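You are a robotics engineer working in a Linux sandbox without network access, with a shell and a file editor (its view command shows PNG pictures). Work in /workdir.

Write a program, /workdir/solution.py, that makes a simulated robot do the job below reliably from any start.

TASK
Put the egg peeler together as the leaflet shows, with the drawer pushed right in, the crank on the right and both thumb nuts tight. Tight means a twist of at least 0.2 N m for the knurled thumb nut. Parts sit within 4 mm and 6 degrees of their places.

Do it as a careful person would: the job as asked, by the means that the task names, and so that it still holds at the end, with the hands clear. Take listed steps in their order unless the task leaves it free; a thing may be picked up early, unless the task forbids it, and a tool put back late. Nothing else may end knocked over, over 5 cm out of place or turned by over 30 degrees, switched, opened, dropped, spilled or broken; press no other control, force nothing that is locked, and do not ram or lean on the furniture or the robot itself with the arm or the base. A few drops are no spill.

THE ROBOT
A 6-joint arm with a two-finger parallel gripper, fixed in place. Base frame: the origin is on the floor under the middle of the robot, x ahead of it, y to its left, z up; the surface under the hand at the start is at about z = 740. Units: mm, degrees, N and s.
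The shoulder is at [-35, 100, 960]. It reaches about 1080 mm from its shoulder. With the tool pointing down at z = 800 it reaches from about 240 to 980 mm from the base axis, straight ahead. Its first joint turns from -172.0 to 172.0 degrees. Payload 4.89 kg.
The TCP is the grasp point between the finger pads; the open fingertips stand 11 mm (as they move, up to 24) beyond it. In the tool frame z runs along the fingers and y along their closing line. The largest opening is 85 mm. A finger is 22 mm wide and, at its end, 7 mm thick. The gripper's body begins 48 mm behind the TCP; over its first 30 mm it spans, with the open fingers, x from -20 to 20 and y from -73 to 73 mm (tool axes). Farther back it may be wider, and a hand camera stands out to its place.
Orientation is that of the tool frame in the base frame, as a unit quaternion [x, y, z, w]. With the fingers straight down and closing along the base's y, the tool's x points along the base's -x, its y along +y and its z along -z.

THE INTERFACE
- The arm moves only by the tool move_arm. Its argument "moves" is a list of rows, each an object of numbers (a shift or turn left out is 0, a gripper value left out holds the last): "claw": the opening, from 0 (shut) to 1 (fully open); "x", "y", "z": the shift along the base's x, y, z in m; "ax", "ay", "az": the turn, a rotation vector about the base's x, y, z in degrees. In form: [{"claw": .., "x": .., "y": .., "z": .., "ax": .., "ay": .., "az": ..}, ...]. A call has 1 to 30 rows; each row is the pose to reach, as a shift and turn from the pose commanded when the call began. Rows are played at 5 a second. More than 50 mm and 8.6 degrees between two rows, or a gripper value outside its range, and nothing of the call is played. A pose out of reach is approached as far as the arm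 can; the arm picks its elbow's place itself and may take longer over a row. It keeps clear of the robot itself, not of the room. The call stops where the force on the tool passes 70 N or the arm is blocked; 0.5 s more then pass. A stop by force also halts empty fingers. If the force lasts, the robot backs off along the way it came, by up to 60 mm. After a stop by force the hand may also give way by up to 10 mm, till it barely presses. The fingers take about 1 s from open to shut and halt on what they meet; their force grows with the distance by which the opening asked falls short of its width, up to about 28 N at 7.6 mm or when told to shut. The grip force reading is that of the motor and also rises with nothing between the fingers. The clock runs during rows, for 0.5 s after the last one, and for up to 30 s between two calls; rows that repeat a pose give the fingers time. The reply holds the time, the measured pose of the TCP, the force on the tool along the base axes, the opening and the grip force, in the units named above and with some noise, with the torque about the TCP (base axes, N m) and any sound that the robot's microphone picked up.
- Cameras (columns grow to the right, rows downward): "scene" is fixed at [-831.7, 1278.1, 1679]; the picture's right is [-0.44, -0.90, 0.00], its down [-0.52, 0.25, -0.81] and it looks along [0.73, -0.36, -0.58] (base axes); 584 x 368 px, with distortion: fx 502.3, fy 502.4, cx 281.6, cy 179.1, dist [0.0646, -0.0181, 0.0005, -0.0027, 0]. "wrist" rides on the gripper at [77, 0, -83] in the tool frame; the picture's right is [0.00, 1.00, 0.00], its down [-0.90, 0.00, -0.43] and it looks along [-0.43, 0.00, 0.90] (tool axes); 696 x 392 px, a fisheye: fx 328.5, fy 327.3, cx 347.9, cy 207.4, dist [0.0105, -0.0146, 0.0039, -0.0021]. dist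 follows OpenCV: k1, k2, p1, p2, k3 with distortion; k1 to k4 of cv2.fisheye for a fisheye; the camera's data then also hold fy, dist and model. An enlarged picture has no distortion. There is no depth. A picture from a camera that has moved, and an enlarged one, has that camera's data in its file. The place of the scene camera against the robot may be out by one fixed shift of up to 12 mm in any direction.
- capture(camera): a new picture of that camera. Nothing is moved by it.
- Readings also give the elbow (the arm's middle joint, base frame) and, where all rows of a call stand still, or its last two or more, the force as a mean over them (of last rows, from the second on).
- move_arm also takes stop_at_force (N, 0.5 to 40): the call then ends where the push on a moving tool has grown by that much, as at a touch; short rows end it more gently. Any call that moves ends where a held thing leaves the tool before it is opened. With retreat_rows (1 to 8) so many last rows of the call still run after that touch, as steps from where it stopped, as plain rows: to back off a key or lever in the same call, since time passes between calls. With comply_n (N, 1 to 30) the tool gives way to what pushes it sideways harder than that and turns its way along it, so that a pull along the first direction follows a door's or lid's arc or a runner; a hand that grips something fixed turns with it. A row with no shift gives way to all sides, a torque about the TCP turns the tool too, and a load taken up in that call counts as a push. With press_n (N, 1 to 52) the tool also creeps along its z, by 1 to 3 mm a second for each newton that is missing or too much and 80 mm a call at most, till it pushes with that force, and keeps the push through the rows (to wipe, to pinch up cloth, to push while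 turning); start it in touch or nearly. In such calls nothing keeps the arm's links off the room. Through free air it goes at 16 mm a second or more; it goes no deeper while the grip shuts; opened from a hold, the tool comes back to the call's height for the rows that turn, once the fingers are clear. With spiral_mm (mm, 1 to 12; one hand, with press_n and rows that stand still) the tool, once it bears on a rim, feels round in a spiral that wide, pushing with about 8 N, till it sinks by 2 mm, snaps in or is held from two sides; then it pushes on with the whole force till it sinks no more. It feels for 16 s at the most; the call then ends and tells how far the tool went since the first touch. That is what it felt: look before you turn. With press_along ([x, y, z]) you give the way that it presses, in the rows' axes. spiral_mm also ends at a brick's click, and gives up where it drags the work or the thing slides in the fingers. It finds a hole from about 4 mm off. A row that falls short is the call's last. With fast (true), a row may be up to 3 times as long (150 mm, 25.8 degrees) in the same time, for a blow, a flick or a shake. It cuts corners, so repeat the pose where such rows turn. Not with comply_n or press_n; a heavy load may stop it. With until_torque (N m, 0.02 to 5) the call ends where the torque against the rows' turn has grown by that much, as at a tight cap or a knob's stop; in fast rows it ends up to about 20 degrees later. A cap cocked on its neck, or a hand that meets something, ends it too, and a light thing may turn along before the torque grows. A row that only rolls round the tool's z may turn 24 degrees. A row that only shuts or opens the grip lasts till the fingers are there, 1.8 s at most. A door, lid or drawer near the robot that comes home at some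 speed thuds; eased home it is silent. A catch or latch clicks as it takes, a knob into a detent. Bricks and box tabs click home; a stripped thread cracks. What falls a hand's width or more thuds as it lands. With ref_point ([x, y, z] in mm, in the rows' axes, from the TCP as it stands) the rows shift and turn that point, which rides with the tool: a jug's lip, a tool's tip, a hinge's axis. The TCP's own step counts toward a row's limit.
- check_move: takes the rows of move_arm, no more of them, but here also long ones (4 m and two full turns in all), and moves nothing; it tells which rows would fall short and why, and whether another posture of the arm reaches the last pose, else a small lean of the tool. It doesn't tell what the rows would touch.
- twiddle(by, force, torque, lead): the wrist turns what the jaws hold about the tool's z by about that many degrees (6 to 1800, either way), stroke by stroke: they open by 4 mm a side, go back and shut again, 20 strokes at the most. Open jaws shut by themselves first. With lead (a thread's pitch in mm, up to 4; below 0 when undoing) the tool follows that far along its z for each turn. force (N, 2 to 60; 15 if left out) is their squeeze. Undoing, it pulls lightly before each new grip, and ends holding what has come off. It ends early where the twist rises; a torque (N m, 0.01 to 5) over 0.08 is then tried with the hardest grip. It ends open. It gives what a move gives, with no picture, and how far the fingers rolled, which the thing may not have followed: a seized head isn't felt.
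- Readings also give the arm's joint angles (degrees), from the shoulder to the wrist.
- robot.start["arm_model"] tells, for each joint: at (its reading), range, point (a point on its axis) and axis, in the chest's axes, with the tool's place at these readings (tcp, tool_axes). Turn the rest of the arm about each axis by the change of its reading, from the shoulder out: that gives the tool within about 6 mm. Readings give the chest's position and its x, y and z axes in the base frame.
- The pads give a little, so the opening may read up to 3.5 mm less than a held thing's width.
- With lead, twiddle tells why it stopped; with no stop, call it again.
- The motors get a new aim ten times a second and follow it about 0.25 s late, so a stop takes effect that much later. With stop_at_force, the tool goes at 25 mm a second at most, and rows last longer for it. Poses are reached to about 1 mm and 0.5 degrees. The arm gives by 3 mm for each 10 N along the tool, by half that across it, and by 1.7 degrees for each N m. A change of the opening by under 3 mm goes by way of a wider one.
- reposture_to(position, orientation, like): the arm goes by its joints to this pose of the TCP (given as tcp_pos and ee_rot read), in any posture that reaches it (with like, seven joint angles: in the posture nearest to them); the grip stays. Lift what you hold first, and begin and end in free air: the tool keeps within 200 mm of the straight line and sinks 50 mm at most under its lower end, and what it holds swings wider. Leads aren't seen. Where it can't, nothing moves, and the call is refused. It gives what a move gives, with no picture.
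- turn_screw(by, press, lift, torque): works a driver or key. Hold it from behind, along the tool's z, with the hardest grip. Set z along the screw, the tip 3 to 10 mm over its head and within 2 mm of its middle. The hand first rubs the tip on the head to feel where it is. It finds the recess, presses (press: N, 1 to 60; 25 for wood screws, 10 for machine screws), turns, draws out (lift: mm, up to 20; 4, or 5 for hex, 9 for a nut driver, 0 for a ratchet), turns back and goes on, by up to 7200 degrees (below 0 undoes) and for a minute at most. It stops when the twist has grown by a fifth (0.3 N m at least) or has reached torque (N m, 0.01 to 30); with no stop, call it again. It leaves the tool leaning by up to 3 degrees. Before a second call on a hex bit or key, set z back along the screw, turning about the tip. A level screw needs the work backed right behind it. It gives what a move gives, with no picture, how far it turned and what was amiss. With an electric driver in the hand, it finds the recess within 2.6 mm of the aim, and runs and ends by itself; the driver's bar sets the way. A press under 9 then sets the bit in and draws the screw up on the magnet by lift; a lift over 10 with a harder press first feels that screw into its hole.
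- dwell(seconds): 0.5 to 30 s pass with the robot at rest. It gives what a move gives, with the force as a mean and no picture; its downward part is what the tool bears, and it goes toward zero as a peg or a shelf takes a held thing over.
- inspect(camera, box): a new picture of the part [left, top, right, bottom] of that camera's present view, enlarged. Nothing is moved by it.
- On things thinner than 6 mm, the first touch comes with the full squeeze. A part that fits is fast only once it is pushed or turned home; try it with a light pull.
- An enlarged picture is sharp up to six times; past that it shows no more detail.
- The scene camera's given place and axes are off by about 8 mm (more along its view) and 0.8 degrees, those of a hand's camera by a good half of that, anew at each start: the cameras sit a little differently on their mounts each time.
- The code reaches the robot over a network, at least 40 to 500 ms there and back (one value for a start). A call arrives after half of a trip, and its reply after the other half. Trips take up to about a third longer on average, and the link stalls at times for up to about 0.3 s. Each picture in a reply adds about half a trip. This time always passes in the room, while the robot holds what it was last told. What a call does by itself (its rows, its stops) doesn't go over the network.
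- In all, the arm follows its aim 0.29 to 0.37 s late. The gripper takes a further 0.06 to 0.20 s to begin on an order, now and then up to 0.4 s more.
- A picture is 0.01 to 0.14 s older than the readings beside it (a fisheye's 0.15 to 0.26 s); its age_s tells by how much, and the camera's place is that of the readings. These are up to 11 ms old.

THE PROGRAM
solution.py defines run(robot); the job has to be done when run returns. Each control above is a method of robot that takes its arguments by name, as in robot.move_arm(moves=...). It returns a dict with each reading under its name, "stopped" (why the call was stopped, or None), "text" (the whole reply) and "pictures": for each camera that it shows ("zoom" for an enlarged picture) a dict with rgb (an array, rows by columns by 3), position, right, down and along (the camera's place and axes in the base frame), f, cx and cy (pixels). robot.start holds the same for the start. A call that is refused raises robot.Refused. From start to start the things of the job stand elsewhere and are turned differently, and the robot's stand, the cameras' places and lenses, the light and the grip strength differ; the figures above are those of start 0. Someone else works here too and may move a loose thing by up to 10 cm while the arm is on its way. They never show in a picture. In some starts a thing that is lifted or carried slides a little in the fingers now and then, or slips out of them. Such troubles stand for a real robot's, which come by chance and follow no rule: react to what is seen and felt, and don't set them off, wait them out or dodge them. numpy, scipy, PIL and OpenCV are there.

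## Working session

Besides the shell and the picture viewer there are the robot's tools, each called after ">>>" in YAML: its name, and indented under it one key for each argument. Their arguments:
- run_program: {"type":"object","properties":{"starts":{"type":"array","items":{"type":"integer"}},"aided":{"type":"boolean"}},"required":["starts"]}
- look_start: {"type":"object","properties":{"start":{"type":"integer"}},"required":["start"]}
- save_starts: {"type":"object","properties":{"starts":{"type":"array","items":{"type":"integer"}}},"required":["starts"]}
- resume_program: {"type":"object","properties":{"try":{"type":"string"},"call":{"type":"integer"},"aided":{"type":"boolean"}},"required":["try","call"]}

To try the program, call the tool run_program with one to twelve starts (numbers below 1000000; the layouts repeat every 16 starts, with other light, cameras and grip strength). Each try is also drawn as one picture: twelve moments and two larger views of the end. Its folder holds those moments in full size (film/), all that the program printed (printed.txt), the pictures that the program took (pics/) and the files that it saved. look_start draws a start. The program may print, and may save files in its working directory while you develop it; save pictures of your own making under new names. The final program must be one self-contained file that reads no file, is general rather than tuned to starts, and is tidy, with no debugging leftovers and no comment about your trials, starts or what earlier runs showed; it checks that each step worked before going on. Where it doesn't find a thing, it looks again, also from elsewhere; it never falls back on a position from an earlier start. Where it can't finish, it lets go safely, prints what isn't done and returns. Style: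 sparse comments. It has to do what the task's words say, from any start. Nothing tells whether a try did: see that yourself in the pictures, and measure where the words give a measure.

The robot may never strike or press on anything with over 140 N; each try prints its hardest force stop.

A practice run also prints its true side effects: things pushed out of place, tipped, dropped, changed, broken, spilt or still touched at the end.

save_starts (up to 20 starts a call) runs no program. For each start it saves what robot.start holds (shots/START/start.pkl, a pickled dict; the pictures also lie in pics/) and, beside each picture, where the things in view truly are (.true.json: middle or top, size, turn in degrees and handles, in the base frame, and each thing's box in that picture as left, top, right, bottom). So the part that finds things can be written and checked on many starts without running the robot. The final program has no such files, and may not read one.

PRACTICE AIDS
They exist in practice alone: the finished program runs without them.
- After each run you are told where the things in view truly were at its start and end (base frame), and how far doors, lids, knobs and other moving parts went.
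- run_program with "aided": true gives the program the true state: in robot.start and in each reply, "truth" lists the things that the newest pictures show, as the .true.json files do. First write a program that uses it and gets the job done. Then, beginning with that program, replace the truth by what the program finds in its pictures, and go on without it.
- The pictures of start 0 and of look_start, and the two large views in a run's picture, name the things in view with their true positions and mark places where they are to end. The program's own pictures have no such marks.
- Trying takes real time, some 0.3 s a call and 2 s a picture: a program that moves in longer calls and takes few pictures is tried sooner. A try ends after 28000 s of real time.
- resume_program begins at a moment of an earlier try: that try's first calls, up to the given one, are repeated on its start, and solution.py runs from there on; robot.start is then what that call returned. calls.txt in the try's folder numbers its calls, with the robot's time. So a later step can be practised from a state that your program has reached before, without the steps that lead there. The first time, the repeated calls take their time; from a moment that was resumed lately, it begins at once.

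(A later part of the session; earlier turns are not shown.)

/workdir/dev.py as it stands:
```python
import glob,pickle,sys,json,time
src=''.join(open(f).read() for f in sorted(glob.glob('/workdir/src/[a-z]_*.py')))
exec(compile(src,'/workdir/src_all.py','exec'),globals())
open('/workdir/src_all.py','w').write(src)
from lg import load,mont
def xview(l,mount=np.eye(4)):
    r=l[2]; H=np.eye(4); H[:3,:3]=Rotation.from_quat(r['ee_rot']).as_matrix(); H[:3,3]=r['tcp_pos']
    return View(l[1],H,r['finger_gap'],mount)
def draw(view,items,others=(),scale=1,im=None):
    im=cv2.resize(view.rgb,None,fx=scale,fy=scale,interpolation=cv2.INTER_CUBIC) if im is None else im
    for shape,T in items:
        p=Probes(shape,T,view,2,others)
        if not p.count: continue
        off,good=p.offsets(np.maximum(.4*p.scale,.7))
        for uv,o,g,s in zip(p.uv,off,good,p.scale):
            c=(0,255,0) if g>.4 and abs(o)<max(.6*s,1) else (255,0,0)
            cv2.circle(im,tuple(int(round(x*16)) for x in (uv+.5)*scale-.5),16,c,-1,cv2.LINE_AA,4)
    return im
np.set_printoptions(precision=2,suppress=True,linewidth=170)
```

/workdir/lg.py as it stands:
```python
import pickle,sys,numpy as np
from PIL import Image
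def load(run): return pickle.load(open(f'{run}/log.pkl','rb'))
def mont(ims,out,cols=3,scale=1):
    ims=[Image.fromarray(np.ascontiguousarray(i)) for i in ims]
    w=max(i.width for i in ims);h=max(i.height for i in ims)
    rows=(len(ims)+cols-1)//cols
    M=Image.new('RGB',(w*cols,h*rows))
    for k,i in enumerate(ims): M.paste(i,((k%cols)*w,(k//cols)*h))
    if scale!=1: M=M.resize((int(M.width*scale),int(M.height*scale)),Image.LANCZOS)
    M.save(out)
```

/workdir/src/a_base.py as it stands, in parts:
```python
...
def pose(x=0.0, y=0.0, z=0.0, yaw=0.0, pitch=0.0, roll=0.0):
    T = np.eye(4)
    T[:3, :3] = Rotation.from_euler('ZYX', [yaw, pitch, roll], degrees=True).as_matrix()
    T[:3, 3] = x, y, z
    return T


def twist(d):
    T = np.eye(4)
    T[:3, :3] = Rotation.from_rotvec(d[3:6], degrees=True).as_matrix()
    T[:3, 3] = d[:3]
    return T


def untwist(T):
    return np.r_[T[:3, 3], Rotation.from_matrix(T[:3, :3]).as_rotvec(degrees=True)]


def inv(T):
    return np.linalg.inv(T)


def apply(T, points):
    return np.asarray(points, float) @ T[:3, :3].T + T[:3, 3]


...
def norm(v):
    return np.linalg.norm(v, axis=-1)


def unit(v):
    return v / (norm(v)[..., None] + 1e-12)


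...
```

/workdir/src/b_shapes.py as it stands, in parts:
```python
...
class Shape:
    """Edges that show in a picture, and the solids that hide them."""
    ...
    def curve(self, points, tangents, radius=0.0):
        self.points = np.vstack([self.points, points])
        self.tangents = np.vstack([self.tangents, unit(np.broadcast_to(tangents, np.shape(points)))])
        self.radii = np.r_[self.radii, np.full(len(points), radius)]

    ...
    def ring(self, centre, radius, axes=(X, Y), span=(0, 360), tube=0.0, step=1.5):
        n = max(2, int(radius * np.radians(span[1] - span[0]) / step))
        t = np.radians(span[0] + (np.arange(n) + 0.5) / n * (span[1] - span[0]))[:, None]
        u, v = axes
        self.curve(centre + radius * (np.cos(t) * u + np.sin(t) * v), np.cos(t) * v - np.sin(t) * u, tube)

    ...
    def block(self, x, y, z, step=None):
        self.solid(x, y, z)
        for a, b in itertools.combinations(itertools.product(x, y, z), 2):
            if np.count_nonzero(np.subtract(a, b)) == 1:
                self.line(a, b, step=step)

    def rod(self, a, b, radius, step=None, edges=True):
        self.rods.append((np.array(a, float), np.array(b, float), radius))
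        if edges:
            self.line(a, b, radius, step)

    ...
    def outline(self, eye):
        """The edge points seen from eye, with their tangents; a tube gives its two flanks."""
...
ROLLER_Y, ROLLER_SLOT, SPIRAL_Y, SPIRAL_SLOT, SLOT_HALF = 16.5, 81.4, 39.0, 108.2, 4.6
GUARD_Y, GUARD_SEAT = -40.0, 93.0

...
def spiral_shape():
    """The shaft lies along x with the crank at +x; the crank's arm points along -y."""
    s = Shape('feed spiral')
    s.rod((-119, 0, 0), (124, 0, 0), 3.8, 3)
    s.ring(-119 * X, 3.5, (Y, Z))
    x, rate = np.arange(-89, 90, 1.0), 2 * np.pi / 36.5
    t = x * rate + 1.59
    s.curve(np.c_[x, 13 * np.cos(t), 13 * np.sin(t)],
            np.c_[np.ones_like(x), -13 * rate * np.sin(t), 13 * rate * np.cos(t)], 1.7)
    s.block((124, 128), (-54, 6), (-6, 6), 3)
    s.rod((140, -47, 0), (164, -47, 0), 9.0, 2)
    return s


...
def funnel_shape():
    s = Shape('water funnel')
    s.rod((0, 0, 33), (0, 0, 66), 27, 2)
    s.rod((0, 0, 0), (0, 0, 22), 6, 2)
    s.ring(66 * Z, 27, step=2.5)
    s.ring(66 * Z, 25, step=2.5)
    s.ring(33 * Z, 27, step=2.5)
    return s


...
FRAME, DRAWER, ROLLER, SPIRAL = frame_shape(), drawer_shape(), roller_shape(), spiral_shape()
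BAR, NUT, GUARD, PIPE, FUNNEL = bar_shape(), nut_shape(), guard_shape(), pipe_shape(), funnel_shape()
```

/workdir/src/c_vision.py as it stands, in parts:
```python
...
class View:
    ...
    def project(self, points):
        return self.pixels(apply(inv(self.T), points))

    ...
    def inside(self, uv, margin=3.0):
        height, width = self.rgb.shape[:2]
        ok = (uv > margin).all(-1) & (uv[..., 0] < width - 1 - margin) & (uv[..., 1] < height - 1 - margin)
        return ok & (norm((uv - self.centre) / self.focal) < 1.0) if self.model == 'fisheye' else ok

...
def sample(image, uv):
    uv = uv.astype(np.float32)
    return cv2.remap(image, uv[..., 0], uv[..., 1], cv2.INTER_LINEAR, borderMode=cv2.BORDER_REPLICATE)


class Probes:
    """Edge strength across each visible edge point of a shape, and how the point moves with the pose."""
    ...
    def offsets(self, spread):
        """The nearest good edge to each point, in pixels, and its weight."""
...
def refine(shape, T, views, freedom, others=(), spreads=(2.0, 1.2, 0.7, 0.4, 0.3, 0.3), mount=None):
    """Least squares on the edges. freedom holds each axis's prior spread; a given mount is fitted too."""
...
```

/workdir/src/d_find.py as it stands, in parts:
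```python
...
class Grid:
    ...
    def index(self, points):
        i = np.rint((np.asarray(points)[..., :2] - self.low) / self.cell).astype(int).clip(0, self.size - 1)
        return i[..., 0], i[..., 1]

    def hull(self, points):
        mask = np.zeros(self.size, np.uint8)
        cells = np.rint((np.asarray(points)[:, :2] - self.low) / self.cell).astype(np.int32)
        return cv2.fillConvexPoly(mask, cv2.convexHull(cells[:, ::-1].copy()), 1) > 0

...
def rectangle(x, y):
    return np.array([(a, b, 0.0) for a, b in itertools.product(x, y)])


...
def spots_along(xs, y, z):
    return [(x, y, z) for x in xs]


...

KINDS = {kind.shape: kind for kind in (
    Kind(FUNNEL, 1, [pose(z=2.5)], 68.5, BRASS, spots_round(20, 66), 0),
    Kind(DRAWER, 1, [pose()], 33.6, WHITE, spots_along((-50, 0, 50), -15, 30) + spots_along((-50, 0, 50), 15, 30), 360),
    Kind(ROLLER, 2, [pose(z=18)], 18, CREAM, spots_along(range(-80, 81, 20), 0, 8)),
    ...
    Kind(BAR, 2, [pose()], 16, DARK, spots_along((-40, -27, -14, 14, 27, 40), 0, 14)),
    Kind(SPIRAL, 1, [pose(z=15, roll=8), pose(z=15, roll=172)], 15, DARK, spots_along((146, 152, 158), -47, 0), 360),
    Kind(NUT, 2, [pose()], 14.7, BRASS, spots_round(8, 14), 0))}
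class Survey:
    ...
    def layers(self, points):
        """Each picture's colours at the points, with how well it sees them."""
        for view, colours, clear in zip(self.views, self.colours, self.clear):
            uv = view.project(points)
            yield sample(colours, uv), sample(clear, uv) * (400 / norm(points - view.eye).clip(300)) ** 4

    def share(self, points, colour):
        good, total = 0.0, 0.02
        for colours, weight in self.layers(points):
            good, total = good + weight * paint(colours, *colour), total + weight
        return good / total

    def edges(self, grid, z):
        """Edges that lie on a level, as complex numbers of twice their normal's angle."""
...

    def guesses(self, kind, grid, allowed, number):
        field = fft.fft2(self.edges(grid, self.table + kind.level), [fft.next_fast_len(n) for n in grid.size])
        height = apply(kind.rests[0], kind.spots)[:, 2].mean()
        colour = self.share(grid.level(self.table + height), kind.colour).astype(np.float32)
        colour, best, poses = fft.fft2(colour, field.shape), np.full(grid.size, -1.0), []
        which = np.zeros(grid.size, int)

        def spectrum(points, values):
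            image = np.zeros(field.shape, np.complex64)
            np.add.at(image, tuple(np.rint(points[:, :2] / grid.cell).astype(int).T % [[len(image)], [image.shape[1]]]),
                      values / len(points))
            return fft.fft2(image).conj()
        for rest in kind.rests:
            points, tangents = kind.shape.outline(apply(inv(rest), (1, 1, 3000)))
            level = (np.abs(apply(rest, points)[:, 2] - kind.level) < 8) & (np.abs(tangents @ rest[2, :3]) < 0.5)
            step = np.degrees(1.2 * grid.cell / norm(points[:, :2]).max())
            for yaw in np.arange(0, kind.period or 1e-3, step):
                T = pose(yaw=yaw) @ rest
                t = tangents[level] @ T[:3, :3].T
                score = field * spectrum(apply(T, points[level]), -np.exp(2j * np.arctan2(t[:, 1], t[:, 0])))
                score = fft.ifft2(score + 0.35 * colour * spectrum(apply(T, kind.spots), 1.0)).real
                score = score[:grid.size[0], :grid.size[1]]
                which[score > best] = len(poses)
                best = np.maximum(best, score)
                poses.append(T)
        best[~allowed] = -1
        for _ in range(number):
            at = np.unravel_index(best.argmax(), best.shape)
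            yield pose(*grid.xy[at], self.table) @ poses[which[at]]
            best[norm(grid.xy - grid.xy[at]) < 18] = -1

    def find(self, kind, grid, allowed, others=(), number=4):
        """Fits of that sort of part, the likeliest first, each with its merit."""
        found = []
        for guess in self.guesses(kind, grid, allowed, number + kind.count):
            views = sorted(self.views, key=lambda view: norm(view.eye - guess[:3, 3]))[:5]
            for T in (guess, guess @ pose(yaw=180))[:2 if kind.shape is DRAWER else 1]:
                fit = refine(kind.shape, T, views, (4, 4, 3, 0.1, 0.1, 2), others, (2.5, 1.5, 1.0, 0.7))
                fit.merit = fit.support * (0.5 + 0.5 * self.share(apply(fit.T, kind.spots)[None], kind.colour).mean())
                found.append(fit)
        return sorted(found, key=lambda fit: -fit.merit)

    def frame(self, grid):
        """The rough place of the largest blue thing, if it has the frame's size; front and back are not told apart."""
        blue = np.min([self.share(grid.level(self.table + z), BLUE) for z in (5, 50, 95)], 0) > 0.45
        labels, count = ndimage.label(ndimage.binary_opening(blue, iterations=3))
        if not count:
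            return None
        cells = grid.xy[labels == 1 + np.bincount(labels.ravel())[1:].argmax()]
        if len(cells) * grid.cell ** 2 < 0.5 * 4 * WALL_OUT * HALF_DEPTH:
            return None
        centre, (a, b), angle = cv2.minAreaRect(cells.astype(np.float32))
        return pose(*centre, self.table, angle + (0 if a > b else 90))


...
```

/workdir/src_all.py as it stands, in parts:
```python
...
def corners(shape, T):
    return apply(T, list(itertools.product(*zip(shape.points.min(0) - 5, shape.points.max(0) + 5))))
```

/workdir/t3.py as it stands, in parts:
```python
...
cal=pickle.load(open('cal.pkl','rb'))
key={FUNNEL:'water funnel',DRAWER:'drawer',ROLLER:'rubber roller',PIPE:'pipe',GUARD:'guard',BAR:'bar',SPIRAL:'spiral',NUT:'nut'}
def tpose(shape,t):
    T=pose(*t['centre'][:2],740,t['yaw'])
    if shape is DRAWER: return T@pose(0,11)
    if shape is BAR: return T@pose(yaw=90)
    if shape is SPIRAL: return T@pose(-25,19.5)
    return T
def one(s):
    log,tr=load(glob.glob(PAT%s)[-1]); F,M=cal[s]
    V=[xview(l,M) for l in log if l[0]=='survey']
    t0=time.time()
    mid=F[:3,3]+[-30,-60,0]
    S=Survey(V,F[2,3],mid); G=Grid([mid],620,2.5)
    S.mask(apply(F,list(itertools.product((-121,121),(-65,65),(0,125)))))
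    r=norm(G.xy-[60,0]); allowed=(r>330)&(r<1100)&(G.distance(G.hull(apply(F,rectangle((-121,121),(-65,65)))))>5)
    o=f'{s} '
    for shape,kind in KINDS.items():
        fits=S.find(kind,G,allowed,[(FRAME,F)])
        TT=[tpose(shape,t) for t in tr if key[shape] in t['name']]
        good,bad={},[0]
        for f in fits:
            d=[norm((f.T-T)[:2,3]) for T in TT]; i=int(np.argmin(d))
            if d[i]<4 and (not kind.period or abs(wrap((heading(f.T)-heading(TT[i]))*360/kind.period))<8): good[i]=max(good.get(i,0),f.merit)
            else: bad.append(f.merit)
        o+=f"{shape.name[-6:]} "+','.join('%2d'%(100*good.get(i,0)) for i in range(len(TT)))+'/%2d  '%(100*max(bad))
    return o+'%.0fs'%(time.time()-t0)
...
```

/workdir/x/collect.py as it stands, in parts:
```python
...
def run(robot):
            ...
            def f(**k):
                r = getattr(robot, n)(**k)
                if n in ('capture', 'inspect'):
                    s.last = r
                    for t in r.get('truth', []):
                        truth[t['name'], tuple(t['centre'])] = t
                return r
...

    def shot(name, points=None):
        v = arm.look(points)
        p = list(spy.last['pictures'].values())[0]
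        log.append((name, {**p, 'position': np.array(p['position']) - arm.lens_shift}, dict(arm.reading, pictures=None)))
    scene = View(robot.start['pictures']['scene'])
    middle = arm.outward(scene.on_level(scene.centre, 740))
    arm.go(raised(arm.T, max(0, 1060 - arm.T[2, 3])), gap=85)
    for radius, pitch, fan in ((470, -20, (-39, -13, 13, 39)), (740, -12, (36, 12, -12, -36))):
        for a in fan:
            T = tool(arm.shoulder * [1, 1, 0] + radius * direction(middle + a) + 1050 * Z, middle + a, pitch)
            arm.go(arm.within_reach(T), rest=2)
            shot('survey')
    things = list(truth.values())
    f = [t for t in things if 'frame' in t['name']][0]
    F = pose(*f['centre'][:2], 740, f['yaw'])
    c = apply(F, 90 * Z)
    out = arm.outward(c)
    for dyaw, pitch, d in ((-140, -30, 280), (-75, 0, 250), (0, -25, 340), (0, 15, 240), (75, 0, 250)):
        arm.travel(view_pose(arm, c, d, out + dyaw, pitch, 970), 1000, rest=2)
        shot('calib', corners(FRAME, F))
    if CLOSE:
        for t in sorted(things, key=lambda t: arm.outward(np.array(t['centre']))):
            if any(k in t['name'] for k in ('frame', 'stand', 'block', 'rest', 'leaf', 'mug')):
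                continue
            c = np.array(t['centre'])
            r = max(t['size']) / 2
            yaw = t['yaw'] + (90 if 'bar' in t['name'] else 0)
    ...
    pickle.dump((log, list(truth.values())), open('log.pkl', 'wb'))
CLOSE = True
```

View /workdir/v/a.png

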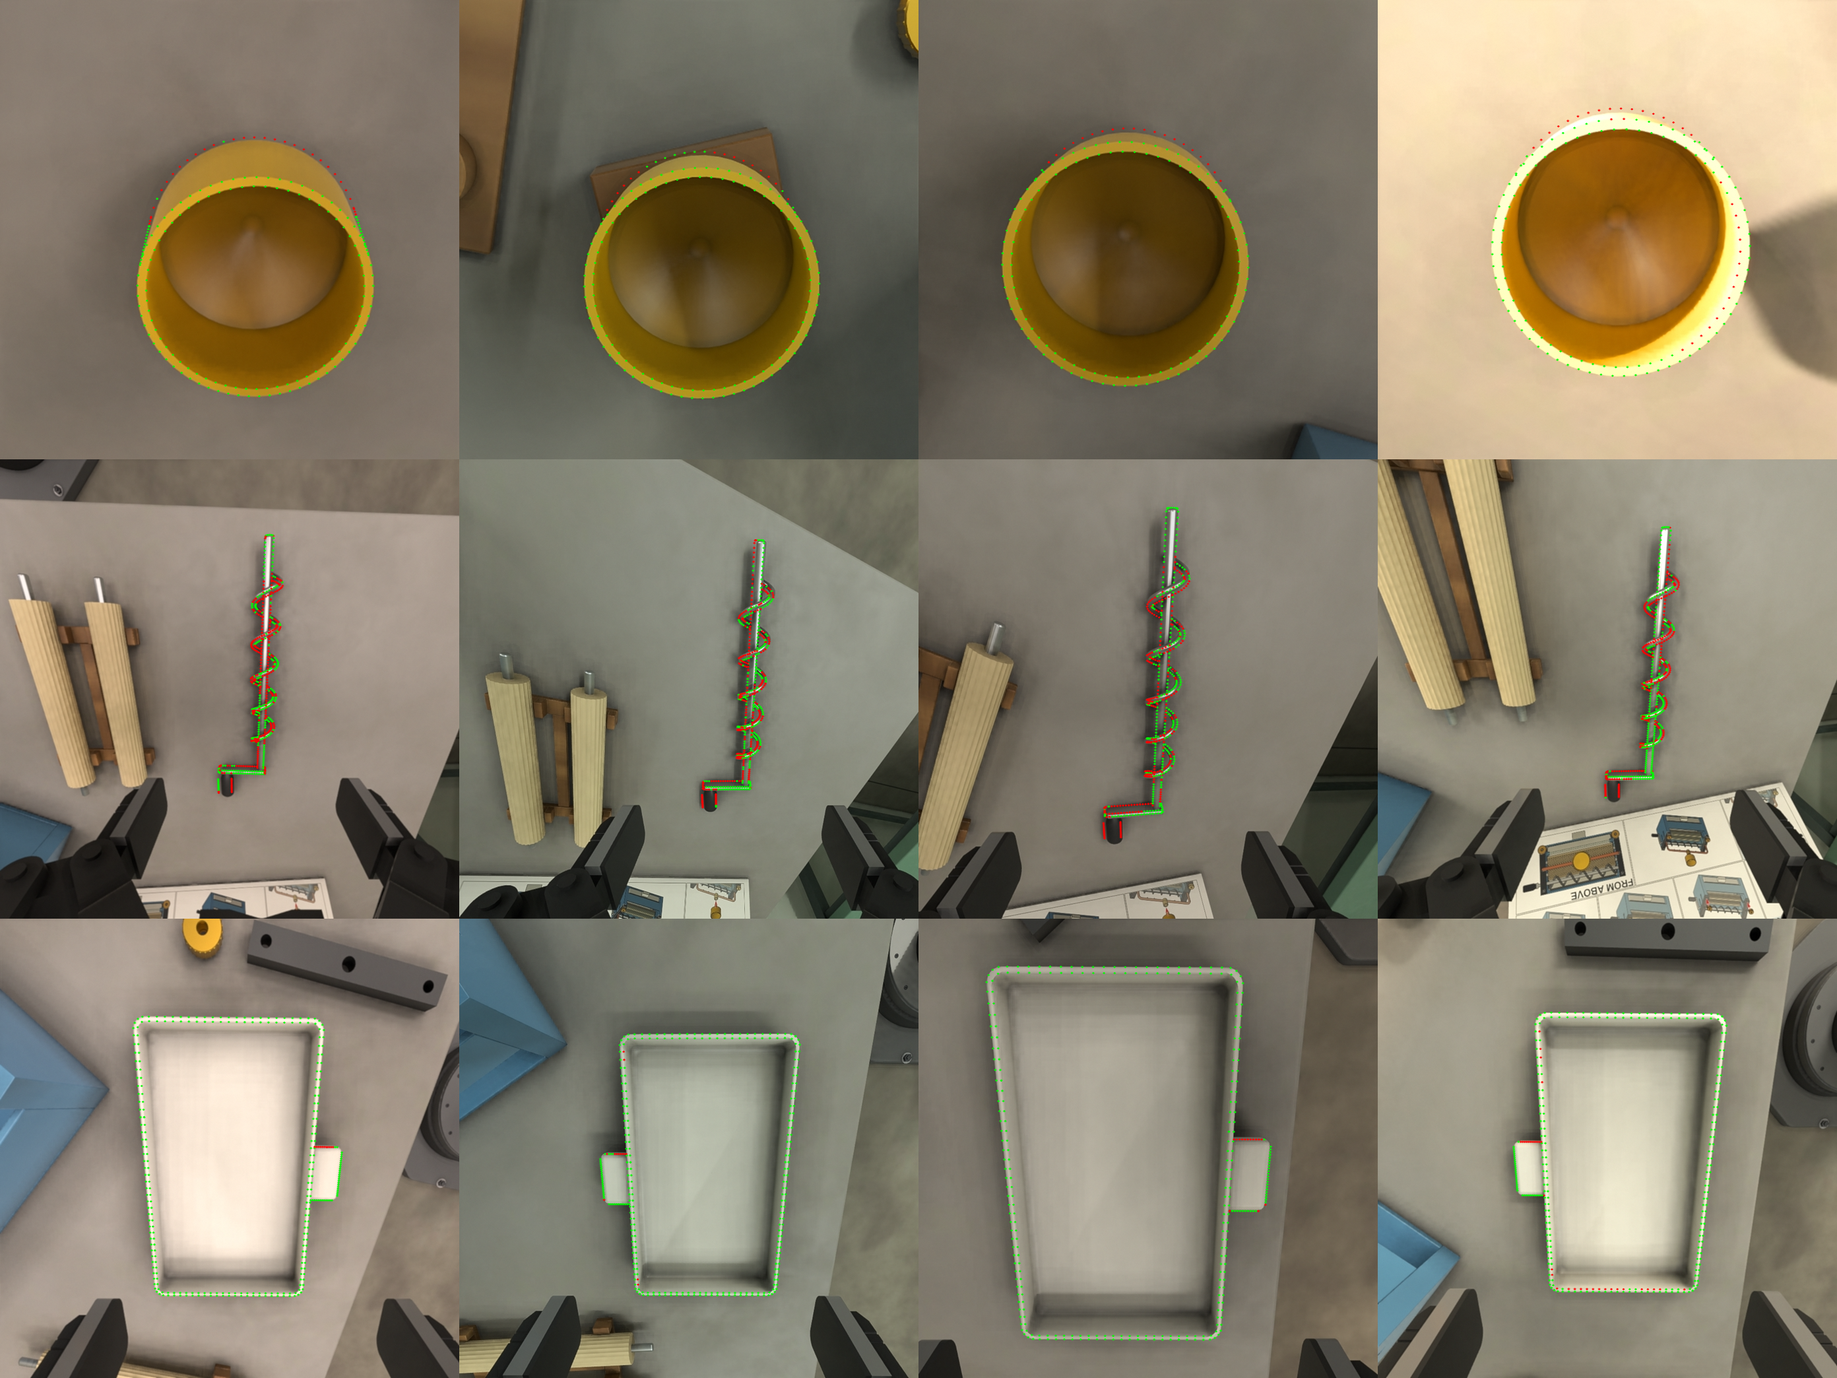

